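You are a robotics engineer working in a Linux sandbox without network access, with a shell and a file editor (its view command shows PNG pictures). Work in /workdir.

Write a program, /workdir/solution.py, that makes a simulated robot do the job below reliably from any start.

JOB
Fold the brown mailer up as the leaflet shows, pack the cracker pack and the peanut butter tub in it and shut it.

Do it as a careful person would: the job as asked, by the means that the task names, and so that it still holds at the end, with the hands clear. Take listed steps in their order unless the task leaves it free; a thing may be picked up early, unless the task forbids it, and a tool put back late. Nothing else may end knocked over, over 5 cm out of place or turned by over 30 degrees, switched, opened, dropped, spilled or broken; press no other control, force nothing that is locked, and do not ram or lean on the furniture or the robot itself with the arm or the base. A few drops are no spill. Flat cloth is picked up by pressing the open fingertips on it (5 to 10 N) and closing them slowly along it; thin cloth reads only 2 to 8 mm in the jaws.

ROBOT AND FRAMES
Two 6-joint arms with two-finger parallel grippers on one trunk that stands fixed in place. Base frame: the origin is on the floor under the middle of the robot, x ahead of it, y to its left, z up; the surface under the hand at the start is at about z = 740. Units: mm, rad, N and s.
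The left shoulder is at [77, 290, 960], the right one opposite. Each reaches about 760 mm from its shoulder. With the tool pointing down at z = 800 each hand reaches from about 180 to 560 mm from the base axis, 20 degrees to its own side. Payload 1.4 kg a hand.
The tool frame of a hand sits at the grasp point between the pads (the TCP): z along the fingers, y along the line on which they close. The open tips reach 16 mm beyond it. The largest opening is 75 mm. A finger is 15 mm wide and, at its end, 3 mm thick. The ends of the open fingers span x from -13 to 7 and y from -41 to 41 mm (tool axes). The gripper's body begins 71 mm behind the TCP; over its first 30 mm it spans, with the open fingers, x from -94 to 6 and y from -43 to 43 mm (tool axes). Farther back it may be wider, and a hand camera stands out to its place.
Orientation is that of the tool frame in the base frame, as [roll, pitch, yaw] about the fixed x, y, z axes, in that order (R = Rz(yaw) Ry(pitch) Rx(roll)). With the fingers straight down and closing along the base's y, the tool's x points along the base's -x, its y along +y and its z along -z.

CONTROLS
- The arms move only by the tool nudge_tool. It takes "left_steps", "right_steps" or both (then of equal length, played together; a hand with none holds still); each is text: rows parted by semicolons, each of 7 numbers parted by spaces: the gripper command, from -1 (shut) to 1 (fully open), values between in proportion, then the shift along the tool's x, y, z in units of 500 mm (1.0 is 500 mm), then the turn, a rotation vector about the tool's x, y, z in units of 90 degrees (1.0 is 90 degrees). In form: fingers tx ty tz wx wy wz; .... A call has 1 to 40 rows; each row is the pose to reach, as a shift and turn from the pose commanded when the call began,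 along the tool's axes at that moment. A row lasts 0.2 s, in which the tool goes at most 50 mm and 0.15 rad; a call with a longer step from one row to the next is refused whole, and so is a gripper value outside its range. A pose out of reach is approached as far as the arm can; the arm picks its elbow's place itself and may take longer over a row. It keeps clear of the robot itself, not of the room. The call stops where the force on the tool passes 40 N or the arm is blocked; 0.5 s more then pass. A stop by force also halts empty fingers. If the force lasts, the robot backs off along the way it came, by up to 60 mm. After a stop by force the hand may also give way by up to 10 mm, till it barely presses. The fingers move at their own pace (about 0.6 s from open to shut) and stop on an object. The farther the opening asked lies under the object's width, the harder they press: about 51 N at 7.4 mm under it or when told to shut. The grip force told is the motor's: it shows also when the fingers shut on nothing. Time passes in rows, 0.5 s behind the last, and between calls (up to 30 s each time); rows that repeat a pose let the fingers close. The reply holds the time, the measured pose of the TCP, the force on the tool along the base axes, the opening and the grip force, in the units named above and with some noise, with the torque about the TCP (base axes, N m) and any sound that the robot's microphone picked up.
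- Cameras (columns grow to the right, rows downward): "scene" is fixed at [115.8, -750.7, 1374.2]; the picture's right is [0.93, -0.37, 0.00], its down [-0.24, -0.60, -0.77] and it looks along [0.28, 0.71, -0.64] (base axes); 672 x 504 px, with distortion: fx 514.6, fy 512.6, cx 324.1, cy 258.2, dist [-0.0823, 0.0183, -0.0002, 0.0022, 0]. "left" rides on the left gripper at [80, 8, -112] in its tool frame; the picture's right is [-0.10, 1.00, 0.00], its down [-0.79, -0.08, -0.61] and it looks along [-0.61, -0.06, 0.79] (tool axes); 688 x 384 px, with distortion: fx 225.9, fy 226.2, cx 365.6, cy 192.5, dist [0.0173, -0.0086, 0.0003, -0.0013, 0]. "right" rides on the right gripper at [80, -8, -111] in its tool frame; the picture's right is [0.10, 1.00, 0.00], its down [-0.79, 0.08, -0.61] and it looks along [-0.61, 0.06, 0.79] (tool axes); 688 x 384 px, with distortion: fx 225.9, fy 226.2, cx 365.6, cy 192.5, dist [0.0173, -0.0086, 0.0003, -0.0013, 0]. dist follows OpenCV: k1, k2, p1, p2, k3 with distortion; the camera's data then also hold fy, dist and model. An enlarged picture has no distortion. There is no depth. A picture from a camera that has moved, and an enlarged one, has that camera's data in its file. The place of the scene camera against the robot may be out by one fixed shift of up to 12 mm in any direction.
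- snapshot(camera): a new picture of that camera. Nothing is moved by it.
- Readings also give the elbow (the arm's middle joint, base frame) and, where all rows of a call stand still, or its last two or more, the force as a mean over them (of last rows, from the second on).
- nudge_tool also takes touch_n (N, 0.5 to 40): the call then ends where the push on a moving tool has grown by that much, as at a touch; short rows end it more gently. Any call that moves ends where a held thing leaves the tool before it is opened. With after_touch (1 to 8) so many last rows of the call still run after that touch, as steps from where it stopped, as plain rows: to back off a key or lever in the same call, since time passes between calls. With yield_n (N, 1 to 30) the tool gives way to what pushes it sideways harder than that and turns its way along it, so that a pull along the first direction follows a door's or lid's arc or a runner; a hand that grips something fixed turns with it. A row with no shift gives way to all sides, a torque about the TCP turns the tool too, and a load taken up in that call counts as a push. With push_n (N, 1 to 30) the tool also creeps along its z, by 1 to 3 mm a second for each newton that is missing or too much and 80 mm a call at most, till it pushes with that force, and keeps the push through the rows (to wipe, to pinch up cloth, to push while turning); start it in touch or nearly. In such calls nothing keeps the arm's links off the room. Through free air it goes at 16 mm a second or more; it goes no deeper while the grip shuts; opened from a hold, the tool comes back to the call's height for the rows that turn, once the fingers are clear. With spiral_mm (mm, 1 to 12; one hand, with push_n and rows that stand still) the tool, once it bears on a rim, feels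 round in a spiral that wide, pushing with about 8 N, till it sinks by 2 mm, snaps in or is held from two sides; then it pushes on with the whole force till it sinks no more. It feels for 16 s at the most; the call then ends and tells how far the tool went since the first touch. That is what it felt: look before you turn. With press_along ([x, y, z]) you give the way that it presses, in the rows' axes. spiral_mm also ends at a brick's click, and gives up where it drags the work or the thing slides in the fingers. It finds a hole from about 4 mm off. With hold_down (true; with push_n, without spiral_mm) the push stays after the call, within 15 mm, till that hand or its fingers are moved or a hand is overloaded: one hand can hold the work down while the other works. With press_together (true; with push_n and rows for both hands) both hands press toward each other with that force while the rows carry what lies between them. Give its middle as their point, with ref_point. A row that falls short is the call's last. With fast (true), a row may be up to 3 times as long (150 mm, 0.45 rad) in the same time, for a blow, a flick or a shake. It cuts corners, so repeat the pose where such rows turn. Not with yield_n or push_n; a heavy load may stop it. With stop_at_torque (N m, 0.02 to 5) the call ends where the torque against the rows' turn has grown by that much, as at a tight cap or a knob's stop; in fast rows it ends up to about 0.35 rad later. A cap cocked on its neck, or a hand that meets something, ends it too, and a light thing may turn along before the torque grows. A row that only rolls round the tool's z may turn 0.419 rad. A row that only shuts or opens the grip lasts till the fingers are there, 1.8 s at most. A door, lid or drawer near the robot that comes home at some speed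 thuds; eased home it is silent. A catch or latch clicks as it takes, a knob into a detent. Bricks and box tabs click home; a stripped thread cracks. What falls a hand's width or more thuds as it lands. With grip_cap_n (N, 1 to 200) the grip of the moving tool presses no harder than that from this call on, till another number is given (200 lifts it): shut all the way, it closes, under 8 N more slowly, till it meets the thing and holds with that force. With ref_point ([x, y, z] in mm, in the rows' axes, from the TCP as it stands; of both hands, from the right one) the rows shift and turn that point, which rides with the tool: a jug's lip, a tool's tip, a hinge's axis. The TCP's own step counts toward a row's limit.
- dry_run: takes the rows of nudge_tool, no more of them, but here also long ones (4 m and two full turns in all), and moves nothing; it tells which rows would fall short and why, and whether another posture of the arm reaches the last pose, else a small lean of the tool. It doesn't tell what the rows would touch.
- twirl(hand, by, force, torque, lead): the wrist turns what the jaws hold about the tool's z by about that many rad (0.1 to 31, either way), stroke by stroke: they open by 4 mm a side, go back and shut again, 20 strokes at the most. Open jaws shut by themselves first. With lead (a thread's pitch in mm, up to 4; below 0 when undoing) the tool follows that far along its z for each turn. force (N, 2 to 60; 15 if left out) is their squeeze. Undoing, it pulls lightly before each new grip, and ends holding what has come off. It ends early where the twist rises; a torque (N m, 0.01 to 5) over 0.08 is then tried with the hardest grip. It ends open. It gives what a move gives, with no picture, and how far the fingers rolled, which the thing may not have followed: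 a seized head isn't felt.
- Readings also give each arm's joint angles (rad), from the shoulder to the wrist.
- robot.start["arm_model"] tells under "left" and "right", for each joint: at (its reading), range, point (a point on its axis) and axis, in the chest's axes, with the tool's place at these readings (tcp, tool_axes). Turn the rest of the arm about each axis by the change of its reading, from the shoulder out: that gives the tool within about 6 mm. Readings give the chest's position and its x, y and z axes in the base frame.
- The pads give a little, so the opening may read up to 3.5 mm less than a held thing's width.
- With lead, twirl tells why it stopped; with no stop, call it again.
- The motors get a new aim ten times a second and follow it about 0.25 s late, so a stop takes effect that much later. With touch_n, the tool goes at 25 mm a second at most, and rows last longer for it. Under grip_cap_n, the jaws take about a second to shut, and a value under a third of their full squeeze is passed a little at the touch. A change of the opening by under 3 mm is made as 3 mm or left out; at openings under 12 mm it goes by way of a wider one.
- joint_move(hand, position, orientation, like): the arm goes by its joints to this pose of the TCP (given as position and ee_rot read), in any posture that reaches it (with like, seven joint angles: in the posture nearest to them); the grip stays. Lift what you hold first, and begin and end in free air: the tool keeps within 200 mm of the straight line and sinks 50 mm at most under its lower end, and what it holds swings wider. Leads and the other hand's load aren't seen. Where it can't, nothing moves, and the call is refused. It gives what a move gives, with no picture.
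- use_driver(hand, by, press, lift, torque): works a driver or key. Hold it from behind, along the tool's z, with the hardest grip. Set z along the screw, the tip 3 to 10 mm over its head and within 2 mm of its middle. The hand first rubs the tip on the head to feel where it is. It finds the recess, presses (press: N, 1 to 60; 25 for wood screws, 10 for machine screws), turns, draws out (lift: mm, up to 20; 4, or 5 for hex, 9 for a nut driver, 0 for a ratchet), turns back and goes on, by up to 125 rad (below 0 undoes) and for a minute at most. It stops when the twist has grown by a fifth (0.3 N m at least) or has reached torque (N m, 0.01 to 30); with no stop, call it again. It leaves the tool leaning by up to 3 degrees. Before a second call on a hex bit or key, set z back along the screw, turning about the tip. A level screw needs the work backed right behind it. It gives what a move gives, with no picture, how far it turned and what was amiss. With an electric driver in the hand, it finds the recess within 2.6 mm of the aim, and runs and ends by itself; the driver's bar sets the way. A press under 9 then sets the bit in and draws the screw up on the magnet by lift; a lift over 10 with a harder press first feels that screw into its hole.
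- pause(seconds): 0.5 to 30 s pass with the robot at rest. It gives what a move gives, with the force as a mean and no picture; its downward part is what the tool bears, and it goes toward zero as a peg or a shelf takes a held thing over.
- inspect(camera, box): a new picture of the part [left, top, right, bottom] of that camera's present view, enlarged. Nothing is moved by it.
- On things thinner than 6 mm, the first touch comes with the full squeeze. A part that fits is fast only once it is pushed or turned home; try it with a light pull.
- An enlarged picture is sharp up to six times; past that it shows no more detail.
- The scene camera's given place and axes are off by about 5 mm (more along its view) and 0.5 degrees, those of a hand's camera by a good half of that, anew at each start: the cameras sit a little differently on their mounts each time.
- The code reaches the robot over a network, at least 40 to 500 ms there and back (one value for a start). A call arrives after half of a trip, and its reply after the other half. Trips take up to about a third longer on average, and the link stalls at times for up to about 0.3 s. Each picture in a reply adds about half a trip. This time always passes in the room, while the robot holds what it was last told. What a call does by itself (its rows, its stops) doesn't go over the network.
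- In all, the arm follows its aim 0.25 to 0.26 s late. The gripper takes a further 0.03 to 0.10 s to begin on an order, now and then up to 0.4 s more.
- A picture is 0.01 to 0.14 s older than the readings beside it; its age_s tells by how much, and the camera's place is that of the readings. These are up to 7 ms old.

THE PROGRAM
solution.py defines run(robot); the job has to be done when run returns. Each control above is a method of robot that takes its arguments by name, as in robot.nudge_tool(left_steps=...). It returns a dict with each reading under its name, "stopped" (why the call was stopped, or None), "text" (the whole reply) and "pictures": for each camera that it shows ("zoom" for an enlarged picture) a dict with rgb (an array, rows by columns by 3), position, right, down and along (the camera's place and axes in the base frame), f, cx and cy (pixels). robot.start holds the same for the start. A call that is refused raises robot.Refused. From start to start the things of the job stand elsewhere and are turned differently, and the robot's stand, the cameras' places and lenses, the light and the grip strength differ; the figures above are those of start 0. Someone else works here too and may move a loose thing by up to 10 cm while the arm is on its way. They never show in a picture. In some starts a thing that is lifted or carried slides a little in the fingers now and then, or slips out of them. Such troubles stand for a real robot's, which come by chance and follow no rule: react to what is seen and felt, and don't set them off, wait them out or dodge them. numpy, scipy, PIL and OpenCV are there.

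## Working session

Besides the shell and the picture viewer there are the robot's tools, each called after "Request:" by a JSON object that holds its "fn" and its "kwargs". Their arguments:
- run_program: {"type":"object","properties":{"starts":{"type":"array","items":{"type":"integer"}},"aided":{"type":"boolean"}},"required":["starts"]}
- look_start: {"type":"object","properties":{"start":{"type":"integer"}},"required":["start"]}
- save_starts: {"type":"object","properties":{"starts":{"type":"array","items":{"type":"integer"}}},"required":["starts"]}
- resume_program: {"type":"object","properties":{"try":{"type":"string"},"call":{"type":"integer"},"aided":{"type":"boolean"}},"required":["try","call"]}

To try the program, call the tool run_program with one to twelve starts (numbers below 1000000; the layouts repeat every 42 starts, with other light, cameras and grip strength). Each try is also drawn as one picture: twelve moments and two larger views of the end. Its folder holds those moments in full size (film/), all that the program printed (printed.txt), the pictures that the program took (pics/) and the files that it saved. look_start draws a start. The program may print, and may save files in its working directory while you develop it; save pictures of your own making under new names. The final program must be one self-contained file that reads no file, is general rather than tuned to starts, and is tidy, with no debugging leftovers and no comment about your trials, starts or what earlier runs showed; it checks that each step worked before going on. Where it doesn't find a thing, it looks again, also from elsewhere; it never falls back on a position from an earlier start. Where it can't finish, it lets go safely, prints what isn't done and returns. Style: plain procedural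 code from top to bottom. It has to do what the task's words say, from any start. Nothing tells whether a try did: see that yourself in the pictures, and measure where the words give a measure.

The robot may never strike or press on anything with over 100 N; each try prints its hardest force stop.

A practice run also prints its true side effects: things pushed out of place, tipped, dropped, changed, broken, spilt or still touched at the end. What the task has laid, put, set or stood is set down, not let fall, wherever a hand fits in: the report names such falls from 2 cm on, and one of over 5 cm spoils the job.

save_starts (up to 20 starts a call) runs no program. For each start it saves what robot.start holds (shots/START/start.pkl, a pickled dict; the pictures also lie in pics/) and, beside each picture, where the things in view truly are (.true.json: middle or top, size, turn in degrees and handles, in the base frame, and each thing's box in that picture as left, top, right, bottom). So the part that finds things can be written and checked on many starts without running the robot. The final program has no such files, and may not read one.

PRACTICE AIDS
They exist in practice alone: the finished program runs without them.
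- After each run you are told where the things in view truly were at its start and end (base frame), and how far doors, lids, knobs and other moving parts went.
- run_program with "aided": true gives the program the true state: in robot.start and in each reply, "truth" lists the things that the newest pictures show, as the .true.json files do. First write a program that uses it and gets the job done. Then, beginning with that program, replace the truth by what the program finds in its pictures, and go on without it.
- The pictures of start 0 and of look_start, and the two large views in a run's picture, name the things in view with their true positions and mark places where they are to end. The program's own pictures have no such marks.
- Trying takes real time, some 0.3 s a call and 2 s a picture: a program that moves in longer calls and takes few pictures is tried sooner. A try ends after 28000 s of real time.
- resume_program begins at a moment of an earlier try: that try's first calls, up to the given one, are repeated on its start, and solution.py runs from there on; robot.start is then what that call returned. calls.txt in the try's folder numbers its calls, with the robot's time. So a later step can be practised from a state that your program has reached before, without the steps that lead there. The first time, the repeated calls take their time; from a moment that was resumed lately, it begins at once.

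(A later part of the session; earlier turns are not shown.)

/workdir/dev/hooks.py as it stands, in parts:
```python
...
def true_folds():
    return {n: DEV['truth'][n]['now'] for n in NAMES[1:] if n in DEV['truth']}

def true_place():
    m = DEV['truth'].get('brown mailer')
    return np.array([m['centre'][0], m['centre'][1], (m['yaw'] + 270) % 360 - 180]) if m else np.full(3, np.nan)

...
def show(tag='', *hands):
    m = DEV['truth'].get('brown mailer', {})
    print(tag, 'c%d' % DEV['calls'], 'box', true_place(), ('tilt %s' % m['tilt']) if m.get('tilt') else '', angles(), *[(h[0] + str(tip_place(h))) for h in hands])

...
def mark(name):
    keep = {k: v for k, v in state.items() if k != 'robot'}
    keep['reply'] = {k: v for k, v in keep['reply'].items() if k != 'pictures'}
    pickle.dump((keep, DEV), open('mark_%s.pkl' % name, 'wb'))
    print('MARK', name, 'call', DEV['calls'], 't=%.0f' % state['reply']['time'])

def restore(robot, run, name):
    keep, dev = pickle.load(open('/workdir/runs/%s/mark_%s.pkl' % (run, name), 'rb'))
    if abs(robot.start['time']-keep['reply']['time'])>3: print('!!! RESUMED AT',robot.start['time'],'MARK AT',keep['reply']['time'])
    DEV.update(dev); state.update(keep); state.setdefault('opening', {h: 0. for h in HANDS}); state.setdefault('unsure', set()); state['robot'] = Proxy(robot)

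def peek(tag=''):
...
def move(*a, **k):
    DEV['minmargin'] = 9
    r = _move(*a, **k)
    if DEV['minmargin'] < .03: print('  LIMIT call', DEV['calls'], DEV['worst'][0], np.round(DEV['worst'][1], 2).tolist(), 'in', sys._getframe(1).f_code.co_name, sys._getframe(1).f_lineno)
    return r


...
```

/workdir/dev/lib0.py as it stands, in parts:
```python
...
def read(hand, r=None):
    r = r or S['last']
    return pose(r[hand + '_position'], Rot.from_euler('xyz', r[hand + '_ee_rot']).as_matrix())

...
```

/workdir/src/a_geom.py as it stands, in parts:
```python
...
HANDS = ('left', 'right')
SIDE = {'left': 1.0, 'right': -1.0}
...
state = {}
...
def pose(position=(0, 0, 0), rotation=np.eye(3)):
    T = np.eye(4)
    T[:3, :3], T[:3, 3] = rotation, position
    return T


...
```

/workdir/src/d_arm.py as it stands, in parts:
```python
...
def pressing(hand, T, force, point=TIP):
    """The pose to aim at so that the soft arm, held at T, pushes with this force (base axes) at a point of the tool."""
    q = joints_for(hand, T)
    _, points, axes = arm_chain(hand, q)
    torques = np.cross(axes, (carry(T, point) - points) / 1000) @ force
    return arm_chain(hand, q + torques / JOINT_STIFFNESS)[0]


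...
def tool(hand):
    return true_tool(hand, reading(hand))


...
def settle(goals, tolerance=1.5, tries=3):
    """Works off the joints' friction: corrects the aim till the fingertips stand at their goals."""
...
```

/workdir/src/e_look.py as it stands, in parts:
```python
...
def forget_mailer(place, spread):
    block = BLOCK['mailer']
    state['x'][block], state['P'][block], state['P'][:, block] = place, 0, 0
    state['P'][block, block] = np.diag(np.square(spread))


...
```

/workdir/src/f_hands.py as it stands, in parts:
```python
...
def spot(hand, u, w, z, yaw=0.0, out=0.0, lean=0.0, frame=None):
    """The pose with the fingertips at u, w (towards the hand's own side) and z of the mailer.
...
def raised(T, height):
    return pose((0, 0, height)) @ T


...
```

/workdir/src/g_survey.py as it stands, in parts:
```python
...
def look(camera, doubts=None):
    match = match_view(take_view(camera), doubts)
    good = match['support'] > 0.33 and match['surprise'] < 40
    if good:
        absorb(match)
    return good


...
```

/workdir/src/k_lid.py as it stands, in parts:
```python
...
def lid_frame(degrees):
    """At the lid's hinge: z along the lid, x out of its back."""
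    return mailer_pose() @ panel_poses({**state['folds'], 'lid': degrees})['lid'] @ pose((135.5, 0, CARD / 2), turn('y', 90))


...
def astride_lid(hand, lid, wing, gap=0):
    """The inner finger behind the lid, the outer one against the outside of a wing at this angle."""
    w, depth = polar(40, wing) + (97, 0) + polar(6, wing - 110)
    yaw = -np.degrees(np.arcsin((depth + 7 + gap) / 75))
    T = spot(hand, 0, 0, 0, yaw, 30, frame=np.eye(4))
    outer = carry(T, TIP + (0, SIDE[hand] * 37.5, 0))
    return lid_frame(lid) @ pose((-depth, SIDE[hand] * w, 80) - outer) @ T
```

```bash
cd /workdir; cat dev/hooks.py dev/head.py dev/build.sh dev/e1.py dev/coll.py dev/draw.py; ls runs | tail -30
```

```text
# ================================================================ development only
import pickle, os, time, sys
np.set_printoptions(precision=1, suppress=True, linewidth=220)
DEV = {'calls': 0, 'truth': {}, 'n': 0, 'minmargin': 9, 'force': 0}
SHORT = {'front wall': 'front', 'back wall': 'back', 'lid': 'lid', 'tuck flap': 'flap'}
for _h in HANDS:
    SHORT.update({_h + ' front ear': _h + ' front ear', _h + ' back ear': _h + ' back ear', _h + ' outer wall': _h + ' outer',
                  _h + ' wall top': _h + ' top', _h + ' inner wall': _h + ' inner', _h + ' lid wing': _h + ' wing'})
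ABBR = {n: (n[0].upper() if n != 'flap' else 'T') if ' ' not in n else ''.join(w[0] for w in n.split()) for n in NAMES[1:]}

def note_truth(r):
    t = r.get('truth')
    if isinstance(t, dict): t = t['things']
    DEV['fresh'] = {}
    for x in t or []:
        n = x['name'].replace('brown mailer ', '')
        DEV['truth'][SHORT.get(n, n)] = DEV['fresh'][SHORT.get(n, n)] = x

class Proxy:
    def __init__(self, robot):
        self.robot = robot; self.start = robot.start; self.Refused = robot.Refused; note_truth(robot.start)
    def __getattr__(self, name):
        def call(**kw):
            r = getattr(self.robot, name)(**kw); DEV['calls'] += 1
            note_truth(r); trace(r)
            open('texts.txt', 'a').write('#%d %s\n%s\n' % (DEV['calls'], name, r['text'][:1800]))
            if r.get('stopped'): print('  STOP call', DEV['calls'], r['stopped'][:150])
            if 'out of reach' in r['text']: print('  REACH call', DEV['calls'], [l[:200] for l in r['text'].split('\n') if 'reach' in l])
            for l in r['text'].split('\n'):
                if any(w in l.lower() for w in ('click', 'thud', 'sound', 'heard')): print('  SOUND call', DEV['calls'], l[:150])
            return r
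        return call

def true_folds():
    return {n: DEV['truth'][n]['now'] for n in NAMES[1:] if n in DEV['truth']}

def true_place():
    m = DEV['truth'].get('brown mailer')
    return np.array([m['centre'][0], m['centre'][1], (m['yaw'] + 270) % 360 - 180]) if m else np.full(3, np.nan)

def angles():
    return ' '.join('%s%s%.0f' % (ABBR[n], '=' if n in DEV['fresh'] else '~', a) for n, a in true_folds().items() if abs(a) >= 1.5)

def show(tag='', *hands):
    m = DEV['truth'].get('brown mailer', {})
    print(tag, 'c%d' % DEV['calls'], 'box', true_place(), ('tilt %s' % m['tilt']) if m.get('tilt') else '', angles(), *[(h[0] + str(tip_place(h))) for h in hands])

def use_truth():
    forget_mailer(true_place(), (.5, .5, .3)); state['folds'] = true_folds()

def mark(name):
    keep = {k: v for k, v in state.items() if k != 'robot'}
    keep['reply'] = {k: v for k, v in keep['reply'].items() if k != 'pictures'}
    pickle.dump((keep, DEV), open('mark_%s.pkl' % name, 'wb'))
    print('MARK', name, 'call', DEV['calls'], 't=%.0f' % state['reply']['time'])

def restore(robot, run, name):
    keep, dev = pickle.load(open('/workdir/runs/%s/mark_%s.pkl' % (run, name), 'rb'))
    if abs(robot.start['time']-keep['reply']['time'])>3: print('!!! RESUMED AT',robot.start['time'],'MARK AT',keep['reply']['time'])
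    DEV.update(dev); state.update(keep); state.setdefault('opening', {h: 0. for h in HANDS}); state.setdefault('unsure', set()); state['robot'] = Proxy(robot)

def peek(tag=''):
    if 'scene' not in DEV:
        c = state['robot'].snapshot(camera='scene')['pictures']['scene']; DEV['scene'] = {k: v for k, v in c.items() if k != 'rgb'}
    c = DEV['scene']
    p = carry(mailer_pose(), (20, 0, 70)) - c['position']; z = p @ c['along']
    x, y, w = c['cx'] + c['f'] * (p @ c['right']) / z, c['cy'] + c['f'] * (p @ c['down']) / z, c['f'] * 270 / z
    state['robot'].inspect(camera='scene', box=[int(max(0, x - w)), int(max(0, y - .75 * w)), int(min(672, x + w)), int(min(504, y + .75 * w))])
    show('PEEK ' + tag)

def overlay(view, T, folds):
    im = view['rgb'].copy(); hid = view['hidden'] > .5; im[hid] = im[hid] * .7 + np.array([0, 0, 60])
    e = edges_in_view(view, T, folds)
    if len(e[0]):
        for p, q in zip(place_edges(view, e, T, folds)[2], edge_support(view, T, folds)[0]):
            cv2.circle(im, (int(p[0] * 16), int(p[1] * 16)), 12, (0, 255, 0) if q > .4 else (255, 0, 255), -1, cv2.LINE_AA, 4)
    return im

_open_view, _absorb, _match_view, _reading_for, _move = open_view, absorb, match_view, reading_for, move
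def open_view(picture, camera):
    view = _open_view(picture, camera); view['call'] = DEV['calls']
    keep = {k: v for k, v in state.items() if k != 'robot'}
    keep['reply'] = {k: v for k, v in keep['reply'].items() if k != 'pictures'}
    pickle.dump((keep, camera, DEV['truth'], list(DEV['fresh'])), open('view_%03d.pkl' % DEV['calls'], 'wb'))
    return view

def match_view(view, *a, **k):
    m = _match_view(view, *a, **k); m['view'] = view
    return m

def report(m, tag):
    v = m['view']; tf = true_folds()
    cv2.imwrite('fit_%03d.jpg' % v['call'], overlay(v, m['pose'], m['folds'])[:, :, ::-1])
    if DEV.get('quiet') and tag == 'ok': return
    print('  look %d %s %s sup %.2f surp %.0f est-true' % (v['call'], v['camera'], tag, m['support'], m['surprise']), state['x'][66:] - true_place(),
          ' '.join('%s=%.0f(%.0f)' % (ABBR[n], m['folds'][n], tf.get(n, np.nan)) for n in m['doubts']))

def absorb(m):
    _absorb(m); report(m, 'ok')

def reading_for(hand, T):
    DEV['minmargin'] = min(DEV['minmargin'], joint_margin(hand, T))
    if DEV['minmargin'] == joint_margin(hand, T): DEV['worst'] = (hand, joints_for(hand, T))
    return _reading_for(hand, T)

def move(*a, **k):
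    DEV['minmargin'] = 9
    r = _move(*a, **k)
    if DEV['minmargin'] < .03: print('  LIMIT call', DEV['calls'], DEV['worst'][0], np.round(DEV['worst'][1], 2).tolist(), 'in', sys._getframe(1).f_code.co_name, sys._getframe(1).f_lineno)
    return r


def trace(r):
    if 'left_position' in r: DEV['last'] = {k: v for k, v in r.items() if k.startswith(('left_', 'right_'))}
    if 'last' not in DEV: return
    r = DEV['last']
    T = {h: true_tool(h, pose(r[h + '_position'], Rotation.from_euler('xyz', r[h + '_ee_rot']).as_matrix())) for h in HANDS}
    with open('trace.pkl', 'ab') as f:
        pickle.dump((DEV['calls'], DEV['truth'], list(DEV['fresh']), T, {h: r[h + '_opening'] for h in HANDS}, state['x'][66:].copy()), f)

def lag(h):
    return (carry(inverse(mailer_pose()) @ aimed(h), TIP) * (1, SIDE[h], 1) - tip_place(h))

def push(h):
    """Force at the tip (mailer axes u, w, z) reckoned from the joints' lag."""
    q = joints_for(h, reading(h)); T, p, ax = arm_chain(h, q)
    J = np.cross(ax, (carry(T, TIP) - p) / 1000); tau = JOINT_STIFFNESS * (joints_for(h, state['command'][h]) - q)
    W = 1 / np.array([.2, .45, .25, .03, .05, .04])
    return mailer_pose()[:3, :3].T @ np.linalg.lstsq(J * W[:, None], tau * W, rcond=None)[0] * (1, SIDE[h], 1)

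def showf(tag, h):
    show(tag, h); print('      lag', lag(h), 'F', push(h))

def brief(tag, h):
    print(tag, 'c%d' % DEV['calls'], angles(), 't%s' % DEV['truth'].get('brown mailer', {}).get('tilt'), 'tip', tip_place(h), 'F', push(h))


def resync(h):
    T = state['command'][h]
    state['reply'] = state['robot'].joint_move(hand=h, position=T[:3, 3].tolist(), orientation=Rotation.from_matrix(T[:3, :3]).as_euler('xyz').tolist())
def finger(hand,which,w,z,opening,out,lean=25,inward=0,down=0,u=8):
    """which=+1 outer, -1 inner finger"""
    w,z=(w,z)-which*polar(opening/2,-out)
    T=spot(hand,u,w,z,0,out,lean)
    return pressing(hand,T,mailer_pose()[:3,:3]@(0,-SIDE[hand]*inward,-down),TIP+(0,which*SIDE[hand]*opening/2,0)),opening

def ftip(h,which):
    return carry(inverse(mailer_pose())@tool(h),TIP+(0,which*SIDE[h]*state['reply'][h+'_opening']/2,0))*(1,SIDE[h],1)

def pr(tag,h,which):
    print(tag,angles(),ftip(h,which),push(h),state['reply'][h+'_opening'],state['reply'][h+'_grip_force'],true_place())

def zoom_at(camera, point, half):
    v=take_view(camera); p=pixels(v,carry(mailer_in(v),point))
    state['robot'].inspect(camera=camera,box=[int(max(0,p[0]-half)),int(max(0,p[1]-half*.56)),int(min(688,p[0]+half)),int(min(384,p[1]+half*.56))])

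def tab(h):
    f=true_folds(); a,b,c=np.radians(np.cumsum([f[h+' outer'],f[h+' top'],f[h+' inner']]))
    return 'A%.1f B%.1f C%.1f tab w %.2f z %.2f'%(f[h+' outer'],f[h+' top'],f[h+' inner'],108.3+69*np.cos(a)+6.8*np.cos(b)+69.9*np.cos(c),1.5+69*np.sin(a)+6.8*np.sin(b)+69.9*np.sin(c)-1.5*abs(np.cos(c)))
#!/bin/bash
cd /workdir; cat src/*.py dev/hooks.py dev/${1:-e1}.py > solution.py; python3 -c "import ast;ast.parse(open('solution.py').read())"
def finger(hand,which,w,z,opening,out,lean=25,inward=0,down=0,u=8):
    """which=+1 outer, -1 inner finger"""
    w,z=(w,z)-which*polar(opening/2,-out)
    T=spot(hand,u,w,z,0,out,lean)
    return pressing(hand,T,mailer_pose()[:3,:3]@(0,-SIDE[hand]*inward,-down),TIP+(0,which*SIDE[hand]*opening/2,0)),opening

def ftip(h,which):
    return carry(inverse(mailer_pose())@tool(h),TIP+(0,which*SIDE[h]*state['reply'][h+'_opening']/2,0))*(1,SIDE[h],1)

def pr(tag,h,which):
    print(tag,angles(),ftip(h,which),push(h),state['reply'][h+'_opening'],state['reply'][h+'_grip_force'],true_place())

def zoom_at(camera, point, half):
    v=take_view(camera); p=pixels(v,carry(mailer_in(v),point))
    state['robot'].inspect(camera=camera,box=[int(max(0,p[0]-half)),int(max(0,p[1]-half*.56)),int(min(688,p[0]+half)),int(min(384,p[1]+half*.56))])

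def tab(h):
    f=true_folds(); a,b,c=np.radians(np.cumsum([f[h+' outer'],f[h+' top'],f[h+' inner']]))
    return 'A%.1f B%.1f C%.1f tab w %.2f z %.2f'%(f[h+' outer'],f[h+' top'],f[h+' inner'],108.3+69*np.cos(a)+6.8*np.cos(b)+69.9*np.cos(c),1.5+69*np.sin(a)+6.8*np.sin(b)+69.9*np.sin(c)-1.5*abs(np.cos(c)))

def run(robot):
    restore(robot,'061_start16','tray')
    peek()
    state['folds']=true_folds(); forget_mailer(true_place()+(-4,4,1),(4,4,2))
    move({k:spot(k,-30,150,140,20,20,15) for k in HANDS})
    for k in HANDS: look(k,{'back':3,'lid':4,'front':3})
    mark('tray')
    take_wings(); show('wings','left','right')
    turn_wing('right',np.linspace(0,143,12),14); brief('R143','right')
    turn_wing('right',np.linspace(143,55,7)); brief('R55','right')
    turn_wing('left',np.linspace(0,143,12),14); brief('L143','left')
    turn_wing('left',np.linspace(143,80,5)); turn_wing('right',[55,68,80]); show('80')
    move({h:[tool(h)]*2 for h in HANDS},step=8); move({h:[(aimed(h),30)]*4 for h in HANDS})
    move({h:backed(tool(h),60) for h in HANDS},step=15); 
    move({k:spot(k,-60,150,160,20,20,15) for k in HANDS}); peek('wings')
    loosen(3,2)
    for k in HANDS: look(k,{'lid':5,'left wing':8,'right wing':8,'flap':5})
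    mark('wings')
    h='right'; lid=state['folds']['lid']
    G=on_flap(h,state['folds'].get('flap',0),lid)
    move({h:[(raised(tool(h),120),45),backed(G,80)]}); move({h:G},step=15); settle({h:G}); print(set_grip(h,0)); brief('flap',h)
    for a,l in ((0,lid),(20,-4),(40,-8),(60,-12),(80,-15),(103,-15)):
        move({h:pushing(h,on_flap(h,a,l),(0,0,-6))},step=10); brief(a,h)
    move({h:[aimed(h)]*12}); show()
    move({h:[on_flap(h,a,l) for a,l in ((85,-10),(65,-3))]},step=10); let_go(h,30); move({h:backed(tool(h),70)},step=15)
    peek('flap'); mark('flap')
import sys; sys.path.insert(0,'/workdir/dev')
from draw import *
g=lib('z'); globals().update({k:v for k,v in g.items() if not k.startswith('__')})
state['x']=np.r_[ARM_MEAN,ARM_MEAN,np.zeros(6),370,0,0]; state['folds']={}
def panel_points(step=3):
    out={}
    for k,n in enumerate(NAMES):
        I,J=np.nonzero(SHEET[::2*step,::2*step]==k+1); p=np.c_[J*step-160,I*step-275,np.full(len(I),1.5)]
        out[n]=np.vstack([p,RIM_POINT[RIM_PANEL==k]+(0,0,1.5)])
    return out
PP=panel_points()
def hulls(opening): return [ConvexHull(p,qhull_options='QJ').equations for p in hand_parts(opening)]
def dist(T,opening,pts):
    q=carry(inverse(T),pts); return min((q@h[:,:3].T+h[:,3]).max(1).min() for h in hulls(opening))
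def card_clear(T,opening,folds,skip=(),limit=8):
    P=panel_poses(folds); r={n:dist(T,opening,carry(mailer_pose()@P[n],PP[n]))-1.5 for n in NAMES if n not in skip}
    return {n:round(v) for n,v in r.items() if v<limit}
def hand_cloud(T,opening):
    rs=np.random.default_rng(0); out=[]
    for p in hand_parts(opening):
        i,j=np.triu_indices(len(p),1); out+= [p]+[p[i]*t+p[j]*(1-t) for t in (.25,.5,.75)]
    return carry(T,np.vstack(out))
def hands_clear(A,B,oa=10,ob=10): return round(min(dist(A,oa,hand_cloud(B,ob)),dist(B,ob,hand_cloud(A,oa))))
def low(T,o=10): return round(hand_cloud(T,o)[:,2].min()-740)
def body(T,o=10):
    c=hand_cloud(T,o); c=c[c[:,2]<865]; return round(c[:,0].min()) if len(c) else 999
TRAY={'front':88,'back':87,'lid':-2}
for h in HANDS: TRAY.update({h+' front ear':90,h+' back ear':90,h+' outer':90,h+' top':81,h+' inner':99})
def pic(scenes,views='rfq',centre=(30,0,120),scale=.7):
    ims=[];lab=[]
    for name,folds,tools,op in scenes:
        F=faces_of(mailer_pose(),folds,tools,op)
        for v in views: ims.append(render(F,*VIEWS[v],carry(mailer_pose(),centre),scale)); lab.append('%s %s'%(name,v))
    sheet(ims,len(views) if len(views)>1 else 3,labels=lab)
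"""python3 dev/draw.py RUN call[,call..] [views]  -> /tmp/a.png (true state from several sides)"""
import sys; sys.path.insert(0,'/workdir/dev')
from tools import *
from scipy.spatial import ConvexHull
g=lib('f'); globals().update({k:v for k,v in g.items() if not k.startswith('__')})
VIEWS={'r':(-90,8),'l':(90,8),'f':(180,12),'t':(180,89.9),'q':(-135,30),'p':(135,30),'b':(-40,30)}
def faces_of(T,folds,tools,openings,goods=()):
    F=[]; P=panel_poses(folds)
    for k,n in enumerate(NAMES):
        o=np.array(PANELS[n][3],float); A=T@P[n]
        lo,hi=carry(A,np.c_[o,np.zeros(len(o))]),carry(A,np.c_[o,np.full(len(o),3.)])
        tint=np.array([0,0,0]) if ' ' not in n else np.array([0,35,0]) if 'ear' in n else np.array([0,0,70]) if 'wing' in n else np.array([25,0,0])
        F+=[(lo,np.array([190,120,50])+tint),(hi,np.array([200,185,160])+tint)]+[(np.array([lo[i-1],lo[i],hi[i],hi[i-1]]),np.array([70,40,10])) for i in range(len(o))]
    def solid(p,c):
        h=ConvexHull(p,qhull_options='QJ'); F.extend((p[s],np.array(c)) for s in h.simplices)
    for h,A in tools.items():
        for p in hand_parts(openings[h]): solid(carry(A,p),(90,130,220) if h=='left' else (220,90,90))
    for p,c in goods: solid(p,c)
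    return F
def render(F,az,el,centre,scale=.85,size=(420,300)):
    az,el=np.radians([az,el]); d=np.array([np.cos(az)*np.cos(el),np.sin(az)*np.cos(el),np.sin(el)])
    r=np.array([-np.sin(az),np.cos(az),0]); up=np.cross(d,r); W,H=size[0]*2,size[1]*2
    im=np.full((H,W,3),245,np.uint8); Z=np.full((H,W),-1e9,np.float32); I=np.zeros((H,W),np.int32)
    for k,(p,c) in enumerate(F):
        q=np.c_[(p-centre)@r*scale*2+W/2,-(p-centre)@up*scale*2+H/2,(p-centre)@d]
        n=np.cross(p-p[0],np.roll(p,-1,0)-p[0]).sum(0); n/=np.linalg.norm(n)+1e-9
        if abs(n@d)<2e-3: continue
        x0,y0=np.clip(q[:,:2].min(0).astype(int),0,(W,H)); x1,y1=np.clip(q[:,:2].max(0).astype(int)+2,0,(W,H))
        if x1<=x0 or y1<=y0: continue
        m=np.zeros((y1-y0,x1-x0),np.uint8); cv2.fillPoly(m,[np.int32((q[:,:2]-(x0,y0))*8)],1,shift=3)
        a=np.linalg.lstsq(np.c_[q[:,:2],np.ones(len(q))],q[:,2],rcond=None)[0]
        z=np.clip(a[0]*np.arange(x0,x1)[None]+a[1]*np.arange(y0,y1)[:,None]+a[2],q[:,2].min(),q[:,2].max())
        w=(m>0)&(z>Z[y0:y1,x0:x1]); Z[y0:y1,x0:x1][w]=z[w]
        im[y0:y1,x0:x1][w]=np.clip(c*(.6+.45*abs(n@(.6*d+.5*up+.3*r))),0,255)
    return cv2.resize(im,size,interpolation=cv2.INTER_AREA)
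PIV={'front':(-66.5,0),'back':(66.5,0),'lid':(135.5,0),'flap':(264,0)}
for h,s in SIDE.items(): PIV.update({h+' outer':(0,s*108.3),h+' top':(0,s*177.3),h+' inner':(0,s*184.1),h+' front ear':(-101,s*105),h+' back ear':(101,s*105)})
def true_scene(truth,fresh):
    folds={n:truth[n]['now'] for n in NAMES[1:] if n in truth}; m=truth['brown mailer']
    T=pose((*m['centre'][:2],740),turn('z',m['yaw']+90))
    if m.get('tilt') or 'brown mailer' not in fresh:
        P=panel_poses(folds); ns=[n for n in PIV if n in fresh]
        if len(ns)>=4:
            a=np.array([carry(P[n],(*PIV[n],1.5)) for n in ns]); b=np.array([truth[n]['pivot'] for n in ns])
            R=Rotation.align_vectors(b-b.mean(0),a-a.mean(0))[0].as_matrix(); T=pose(b.mean(0)-R@a.mean(0),R)
    goods=[]
    for n,c in (('cracker pack',(30,60,160)),('peanut butter tub',(240,140,20))):
        if n in truth:
            t=truth[n]; s=np.array(t['size'])/2
            p=np.array([(a,b,z) for a in(-1,1) for b in(-1,1) for z in(-1,1)] if 'pack' in n else [(np.cos(a),np.sin(a),z) for a in np.arange(12)*np.pi/6 for z in(-1,1)])*s
            goods.append((carry(pose(t['centre'],turn('z',t['yaw'])),p),c))
    return T,folds,goods
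def read_trace(run):
    out={}; f=open(glob.glob('/workdir/runs/%s*/trace.pkl'%run)[0],'rb')
    while True:
        try: t=pickle.load(f); out[t[0]]=t
        except EOFError: return out
if __name__=='__main__':
    tr=read_trace(sys.argv[1]); views=sys.argv[3] if len(sys.argv)>3 else 'rq'; scale=float(sys.argv[4]) if len(sys.argv)>4 else .8; ims=[];lab=[]
    for c in map(int,sys.argv[2].split(',')):
        _,truth,fresh,tools,op,_=tr[c]; T,folds,goods=true_scene(truth,fresh); F=faces_of(T,folds,tools,op,goods)
        for v in views: ims.append(render(F,*VIEWS[v],carry(T,eval(sys.argv[5]) if len(sys.argv)>5 else (50,0,90)),scale)); lab.append('%d %s'%(c,v))
    sheet(ims,len(views) if len(views)>1 else 3,labels=lab)
033_start16
034_start16
035_start16
036_start16
037_start16
038_start16
039_start16
040_start16
041_start16
042_start16
043_start16
044_start16
045_start16
046_start16
047_start16
048_start16
049_start16
050_start16
051_start16
052_start16
053_start16
054_start16
055_start16
056_start16
057_start16
058_start16
059_start16
060_start16
061_start16
062_start16
```

```bash
cd /workdir; ls runs/062_start16 runs/062_start16/pics runs/062_start16/film | head -70; cat runs/062_start16/printed.txt | tail -40; ls pics; cat dev/tools.py
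```

```text
runs/062_start16:
calls.txt
film
film.png
fit_253.jpg
fit_254.jpg
mark_flap.pkl
mark_tray.pkl
mark_wings.pkl
pics
printed.txt
solution.py
texts.txt
trace.pkl
view_253.pkl
view_254.pkl
view_270.pkl
view_271.pkl

runs/062_start16/film:
00_401s.png
01_401s.png
02_424s.png
03_424s.png
04_446s.png
05_446s.png
06_472s.png
07_472s.png
08_498s.png
09_498s.png
10_517s.png
11_517s.png

runs/062_start16/pics:
305_right.json
305_right.png
306_zoom.json
306_zoom.png
308_left.json
308_left.png
309_right.json
309_right.png
325_zoom.json
325_zoom.png
326_left.json
326_left.png
327_right.json
327_right.png
346_zoom.json
346_zoom.png
PEEK  c251 box [389. -45.   5.]  F~89 B~89 lfe=90 lbe~90 lo=90 lt=80 li=99 rfe=90 rbe=90 ro=90 rt=81 ri=98
  look 253 left ok sup 0.72 surp 3 est-true [-5.   3.9  1.4] B=89(89) L=0(-1) F=89(89)
  look 254 right ok sup 0.75 surp 1 est-true [-5.2  4.   1.5] B=88(89) L=1(-1) F=90(89)
MARK tray call 254 t=451
wings c259 box [389. -45.   5.]  F~89 B~89 lfe=90 lbe~90 lo=90 lt=80 li=99 rfe=90 rbe~90 ro=90 rt=81 ri=98 l[ 70.  128.2 140.1] r[ 69.6 128.6 140.3]
R143 c260 F~89 B=89 T=-9 lfe~90 lbe~90 lo=90 lt=80 li=99 rfe=90 rbe~90 ro=90 rt=81 ri=98 rw=142 t0 tip [ 49.6  71.  140.4] F [-0.   0.2  0.7]
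R55 c261 F~89 B~89 lfe=90 lbe~90 lo=90 lt=80 li=99 lw=-2 rfe=90 rbe~90 ro=90 rt=81 ri=98 rw=57 t0 tip [ 44.3 115.5 140.2] F [-1.3  0.4  1.4]
  REACH call 262 ['left hand out of reach, approached as far as the arm can: row 23 (row 23: the arm would meet the other arm; short by 24.0 mm and 0.122 rad)']
  LIMIT call 262 left [0.85, 1.04, 0.74, 1.7, 2.34, 2.02] in turn_wing 1034
L143 c262 F~89 B=89 lfe~90 lbe~90 lo=90 lt=80 li=99 lw=132 rfe=90 rbe~90 ro=90 rt=81 ri=98 rw=58 t0 tip [ 47.7  76.1 141.8] F [-9.1 -5.3 23.3]
  LIMIT call 263 left [0.85, 1.04, 0.74, 1.7, 2.34, 2.02] in turn_wing 1034
80 c264 box [375. -19.   9.] tilt 6 F~89 B~89 lfe=90 lbe~90 lo=90 lt=80 li=99 lw=68 rfe=90 rbe~90 ro=90 rt=81 ri=98 rw=82
PEEK wings c269 box [371. -21.  11.]  F=89 B~89 lfe=90 lbe~90 lo=90 lt=80 li=99 lw=57 rfe=90 rbe~90 ro=90 rt=81 ri=98 rw=71
MARK wings call 271 t=490
  LIMIT call 272 right [0.24, 0.7, 0.72, 1.64, 0.88, -1.41] in run 1221
2.3
flap c277 F~89 B=90 lfe~90 lbe~90 lo=90 lt=80 li=99 lw=57 rfe=90 rbe~90 ro=90 rt=81 ri=98 rw=71 t0 tip [ 69.8  29.8 221. ] F [ 0.2 -0.1 -0.1]
0 c278 F~89 B=90 lfe~90 lbe~90 lo=90 lt=80 li=99 lw=57 rfe=90 rbe~90 ro=90 rt=81 ri=98 rw=71 t0 tip [ 70.3  31.7 219.2] F [ 0.5 -0.9 -7.1]
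20 c279 F~89 B=90 L=3 T=12 lfe~90 lbe~90 lo=90 lt=80 li=99 lw=57 rfe=90 rbe~90 ro=90 rt=81 ri=98 rw=71 t3 tip [ 68.6  31.5 217.8] F [ 2.  -1.4 -7.7]
40 c280 F~89 B=90 L=5 T=33 lfe~90 lbe~90 lo=90 lt=80 li=99 lw=57 rfe=90 rbe~90 ro=90 rt=81 ri=98 rw=71 t9 tip [ 77.6  31.5 213.7] F [ 2.2 -1.6 -7.7]
60 c281 F~89 B=90 L=5 T=54 lfe~90 lbe~90 lo=90 lt=80 li=99 lw=57 rfe=90 rbe~90 ro=90 rt=81 ri=98 rw=71 t13 tip [ 84.2  31.7 207.8] F [ 1.9 -1.3 -7. ]
80 c282 F~89 B=90 L=5 T=73 lfe~90 lbe~90 lo=90 lt=80 li=99 lw=57 rfe=90 rbe~90 ro=90 rt=81 ri=98 rw=71 t15 tip [ 87.7  31.4 201.7] F [-0.2 -0.1 -5.3]
103 c283 F~89 B=90 L=5 T=97 lfe~90 lbe~90 lo=90 lt=80 li=99 lw=57 rfe=90 rbe~90 ro=90 rt=81 ri=98 rw=71 t16 tip [ 87.4  31.1 195.8] F [-1.   0.3 -6. ]
 c284 box [387. -10.   5.] tilt 16 F~89 B=90 L=5 T=98 lfe~90 lbe~90 lo=90 lt=80 li=99 lw=57 rfe=90 rbe~90 ro=90 rt=81 ri=98 rw=71
PEEK flap c289 box [390.  -8.   5.]  F~89 B~90 T=54 lfe~90 lbe=90 lo=90 lt=80 li=99 lw=57 rfe=90 rbe~90 ro=90 rt=81 ri=98 rw=71
MARK flap call 289 t=517
import sys,json,pickle,glob,os
import numpy as np,cv2
np.set_printoptions(precision=1,suppress=True,linewidth=220)
def load(f):
    c=json.load(open(f[:-4]+'.json')); c['rgb']=cv2.imread(f)[:,:,::-1].copy(); return c
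def lib(upto='z'):
    g={}
    exec(compile(''.join(open(f).read() for f in sorted(glob.glob('/workdir/src/*.py')) if os.path.basename(f)[0]<=upto),'lib','exec'),g)
    return g
def overlay(g,view,T,folds,scale=1,color=None):
    im=cv2.resize(view['rgb'],None,fx=scale,fy=scale,interpolation=cv2.INTER_CUBIC)
    hid=cv2.resize(view['hidden'],None,fx=scale,fy=scale,interpolation=cv2.INTER_NEAREST)>.5; im[hid]=im[hid]*.7+np.array([0,0,60])
    e=g['edges_in_view'](view,T,folds)
    if len(e[0]):
        w=g['place_edges'](view,e,T,folds)[2]
        s=g['edge_support'](view,T,folds)[0]
        for p,q in zip((w+.5)*scale-.5,s): cv2.circle(im,(int(p[0]*16),int(p[1]*16)),14,color or ((0,255,0) if q>.4 else (255,0,255)),-1,cv2.LINE_AA,4)
    return im
def sheet(ims,cols,out='/tmp/a.png',w=None,labels=None):
    if w: ims=[cv2.resize(i,(w,int(i.shape[0]*w/i.shape[1])),interpolation=cv2.INTER_AREA) for i in ims]
    H=max(i.shape[0] for i in ims);W=max(i.shape[1] for i in ims)
    M=np.zeros((H*((len(ims)+cols-1)//cols),W*cols,3),np.uint8)
    for k,i in enumerate(ims):
        i=np.ascontiguousarray(i)
        if labels: cv2.putText(i,str(labels[k]),(4,16),0,.5,(0,255,255),1,cv2.LINE_AA)
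        M[H*(k//cols):H*(k//cols)+i.shape[0],W*(k%cols):W*(k%cols)+i.shape[1]]=i
    cv2.imwrite(out,M[:,:,::-1])
def truebox(g,things):
    t={x['name']:x for x in things}
    m=t['brown mailer']; c=np.array(m['centre'][:2]); yaw=m['yaw']+90
    return g['pose']([c[0],c[1],740],g['turn']('z',yaw))
```

View /workdir/start0/pics/000_scene.png

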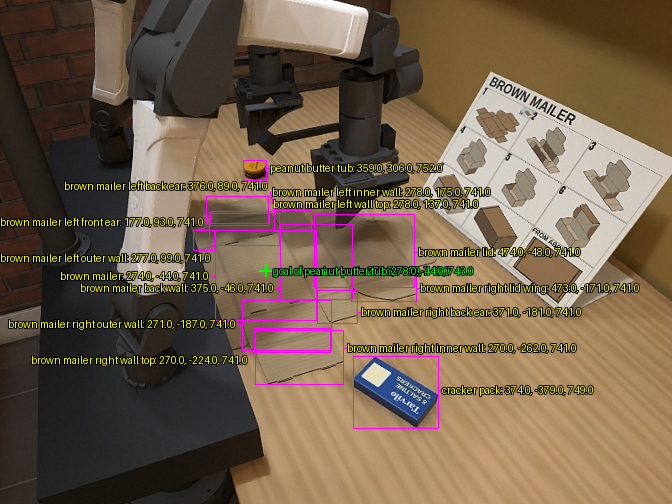

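```bash
cd /workdir; python3 - <<'E'
import re
s=open('src/k_lid.py').read()
s=s.replace("pose((-depth, SIDE[hand] * w, 80) - outer)","pose((-depth, SIDE[hand] * w, 64) - outer)")
open('src/k_lid.py','w').write(s)
E
cat dev/head.py - > dev/e1.py <<'E'

def lid_push(hand, T, lid, inward, along, closing):
    F = lid_frame(lid)[:3, :3] @ (-closing, -SIDE[hand] * inward, -along)
    return pressing(hand, T, F)

def run(robot):
    restore(robot,'062_start16','flap')
    move({k:[raised(tool(k),40), spot(k,-60,150,160,20,20,15)] for k in HANDS})
    peek()
    state['folds']=true_folds(); forget_mailer(true_place()+(-4,4,1),(4,4,2))
    for k in HANDS: look(k,{'lid':5,'left wing':8,'right wing':8,'flap':5})
    mark('ready')
    lid=state['folds']['lid']; W={h:state['folds'][h+' wing'] for h in HANDS}
    G={h:astride_lid(h,lid,W[h]-18,8) for h in HANDS}
    move({h:[(spot(h,0,190,230,0,35,15),75),raised(G[h],95)] for h in HANDS}); show('above','left','right')
    move(G,step=15); settle(G); show('astride','left','right')
    for t in (0.5,1):
        move({h:lid_push(h,astride_lid(h,lid,W[h]+t*(102-W[h])),lid,2.5*t,2.5*t,0) for h in HANDS},step=6); show('wing %s'%t,'left','right')
    for l in (10,20,30,40,50):
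        move({h:lid_push(h,astride_lid(h,l,102),l,2.5,2.5,1.2) for h in HANDS},step=6); show('lid %s'%l,'left','right')
    peek('down'); mark('down')
E
dev/build.sh
```

```text
(no output)
```

Request:
{"fn": "resume_program", "kwargs": {"try": "062_start16", "call": 289, "aided": true}}

```text
start 16: the program ran to its end; ended at 538 s after 17 calls; force stops 0; side effects: taster lid is still touched; taster right dust is still touched; taster flap is still touched; picture: runs/063_start16/film.png
truly, at the start (base frame, mm): brown mailer middle [317.0, -63.0, 741.0], turned -121.0 degrees; cracker pack middle [428.0, -468.0, 749.0], turned 176.0 degrees; brown mailer inside top [321.0, -65.0, 743.0], turned -121.0 degrees; peanut butter tub middle [460.0, 274.0, 752.0], turned -111.0 degrees; brown mailer left front ear middle [302.0, 104.0, 741.0], turned to -0.0 degrees (shut 90.0, open 0.0); brown mailer left outer wall middle [392.0, 60.0, 741.0], turned to 0.0 degrees (shut 90.0, open 0.0); brown mailer left wall top middle [411.0, 92.0, 741.0], turned to 0.0 degrees (shut 90.0, open 0.0); brown mailer left inner wall middle [431.0, 124.0, 741.0], turned to 0.0 degrees (shut 90.0, open 0.0); brown mailer front wall middle [231.0, -10.0, 741.0], turned to 0.0 degrees (shut 90.0, open 0.0); brown mailer right outer wall middle [243.0, -185.0, 741.0], turned to 0.0 degrees (shut 90.0, open 0.0); brown mailer right back ear middle [333.0, -230.0, 741.0], turned to 0.0 degrees (shut 90.0, open 0.0); brown mailer left back ear middle [473.0, 1.0, 741.0], turned to 0.0 degrees (shut 90.0, open 0.0); brown mailer right wall top middle [223.0, -217.0, 741.0], turned to 0.0 degrees (shut 90.0, open 0.0); brown mailer right inner wall middle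 [204.0, -249.0, 741.0], turned to 0.0 degrees (shut 90.0, open 0.0); brown mailer right front ear middle [162.0, -126.0, 741.0], turned to -0.0 degrees (shut 90.0, open 0.0); brown mailer back wall middle [404.0, -115.0, 741.0], turned to -0.0 degrees (shut 90.0, open 0.0)
truly, at the end (base frame, mm): brown mailer middle [324.0, -14.0, 742.0], turned -68.0 degrees; cracker pack middle [428.0, -468.0, 749.0], turned 176.0 degrees; brown mailer inside top [328.0, -12.0, 743.0], turned -68.0 degrees; peanut butter tub middle [460.0, 274.0, 752.0], turned -111.0 degrees; brown mailer right lid wing middle [376.0, -99.0, 861.0], turned to 86.5 degrees (shut 90.0, open 0.0); brown mailer left lid wing middle [300.0, 96.0, 863.0], turned to 58.9 degrees (shut 90.0, open 0.0); brown mailer right wall top middle [364.0, -111.0, 811.0], turned to 80.9 degrees (shut 90.0, open 0.0); brown mailer lid middle [361.0, 1.0, 870.0], turned to 21.9 degrees (shut 90.0, open 0.0); brown mailer left wall top middle [285.0, 84.0, 810.0], turned to 95.0 degrees (shut 90.0, open 0.0); brown mailer right inner wall middle [363.0, -108.0, 778.0], turned to 98.4 degrees (shut 90.0, open 0.0); brown mailer tuck flap middle [309.0, -20.0, 930.0], turned to 66.1 degrees (shut 90.0, open 0.0); brown mailer right outer wall middle [365.0, -114.0, 776.0], turned to 89.7 degrees (shut 90.0, open 0.0); brown mailer left outer wall middle [284.0, 87.0, 776.0], turned to 89.6 degrees (shut 90.0, open 0.0); brown mailer left inner wall middle [286.0, 81.0, 776.0], turned to 85.4 degrees (shut 90.0, open 0.0); brown mailer right front ear middle [330.0, -125.0, 775.0], turned to 89.6 degrees (shut 90.0, open 0.0); brown mailer back wall middle [385.0, 11.0, 776.0], turned to 91.1 degrees (shut 90.0, open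 0.0)
truly, parts that move: brown mailer left front ear turns from 90 (shut) to 0 (open) degrees: -0 at the start, -0 to 89.6 on the way, 89.6 at the end; brown mailer left outer wall turns from 90 (shut) to 0 (open) degrees: 0 at the start, 0 to 89.7 on the way, 89.6 at the end; brown mailer left wall top turns from 90 (shut) to 0 (open) degrees: 0 at the start, 0 to 95 on the way, 95 at the end; brown mailer left inner wall turns from 90 (shut) to 0 (open) degrees: 0 at the start, 0 to 99.3 on the way, 85.4 at the end; brown mailer front wall turns from 90 (shut) to 0 (open) degrees: 0 at the start, 0 to 89.4 on the way, 89.4 at the end; brown mailer right outer wall turns from 90 (shut) to 0 (open) degrees: 0 at the start, 0 to 89.7 on the way, 89.7 at the end; brown mailer right back ear turns from 90 (shut) to 0 (open) degrees: 0 at the start, 0 to 0 on the way, 0 at the end; brown mailer left back ear turns from 90 (shut) to 0 (open) degrees: 0 at the start, 0 to 89.6 on the way, 89.6 at the end
PEEK  c291 box [390.  -8.   5.]  F~89 B~90 T=54 lfe=90 lbe~90 lo=90 lt=80 li=99 lw=57 rfe=90 rbe~90 ro=90 rt=81 ri=98 rw=71
  look 292 left ok sup 0.78 surp 0 est-true [-4.8  3.9  1.1] L=1(1) lw=58(57) rw=67(71) T=56(54)
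  look 293 right ok sup 0.75 surp 1 est-true [-5.1  3.5  1.2] L=1(1) lw=54(57) rw=57(71) T=56(54)
MARK ready call 293 t=522
  REACH call 294 ['left hand out of reach, approached as far as the arm can: row 9 (row 9: joint 4 at its end (1 is at the shoulder); short by 23.0 mm and 0.105 rad)']
  LIMIT call 294 right [0.22, 0.79, 0.78, 1.51, 1.05, 0.6] in run 1234
above c294 box [390.  -8.   5.]  F~89 B=90 T=54 lfe~90 lbe~90 lo=90 lt=80 li=99 lw=57 rfe=90 rbe~90 ro=90 rt=81 ri=98 rw=71 l[ 54.4 137.3 267.7] r[ 62.4 102.4 247.5]
astride c298 box [390. -14.   5.]  F~89 B=90 T=54 lfe~90 lbe~90 lo=90 lt=80 li=99 lw=59 rfe=90 rbe~90 ro=90 rt=81 ri=98 rw=71 l[ 65.6 131.5 154.6] r[ 63.5 101.7 151.6]
wing 0.5 c299 box [376. -14.  10.]  F~89 B=90 T=54 lfe~90 lbe~90 lo=90 lt=80 li=99 lw=59 rfe=90 rbe~90 ro=90 rt=81 ri=98 rw=79 l[ 37.1 135.6 164.2] r[ 51.3  83.1 144.2]
wing 1 c300 box [374. -25.   9.]  F~89 B=90 L=2 T=54 lfe~90 lbe~90 lo=90 lt=80 li=99 lw=59 rfe=90 rbe~90 ro=90 rt=81 ri=98 rw=119 l[ 33.2 122.7 162.3] r[ 48.1  68.1 141.5]
lid 10 c301 box [363. -26.  13.]  F~89 B=90 L=3 T=54 lfe~90 lbe~90 lo=90 lt=80 li=99 lw=59 rfe=90 rbe~90 ro=90 rt=81 ri=98 rw=114 l[ 12.6 127.1 155.1] r[ 29.4  67.1 135.7]
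lid 20 c302 box [355. -23.  15.] tilt 1 F~89 B=91 L=8 T=54 lfe~90 lbe~90 lo=90 lt=80 li=99 lw=59 rfe=90 rbe~90 ro=90 rt=81 ri=98 rw=115 l[ -0.3 127.7 150.4] r[ 18.   64.5 134.3]
lid 30 c303 box [340. -23.  18.]  F=89 B=91 L=13 T=55 lfe~90 lbe~90 lo=90 lt=80 li=99 lw=59 rfe=90 rbe~90 ro=90 rt=81 ri=98 rw=115 l[-10.7 131.  142.2] r[ 12.1  63.7 131.5]
lid 40 c304 box [327. -19.  21.]  F~89 B=91 L=16 T=60 lfe~90 lbe~90 lo=90 lt=85 li=94 lw=59 rfe=90 rbe~90 ro=90 rt=81 ri=98 rw=110 l[-20.2 133.6 133.8] r[ 10.9  61.5 132. ]
lid 50 c305 box [324. -14.  22.]  F~89 B=91 L=22 T=66 lfe~90 lbe~90 lo=90 lt=95 li=85 lw=59 rfe=90 rbe~90 ro=90 rt=81 ri=98 rw=87 l[-26.3 137.3 121.8] r[ 12.9  59.9 135.6]
PEEK down c306 box [324. -14.  22.]  F~89 B=91 L=22 T=66 lfe~90 lbe~90 lo=90 lt=95 li=85 lw=59 rfe=90 rbe~90 ro=90 rt=81 ri=98 rw=87
MARK down call 306 t=538
```

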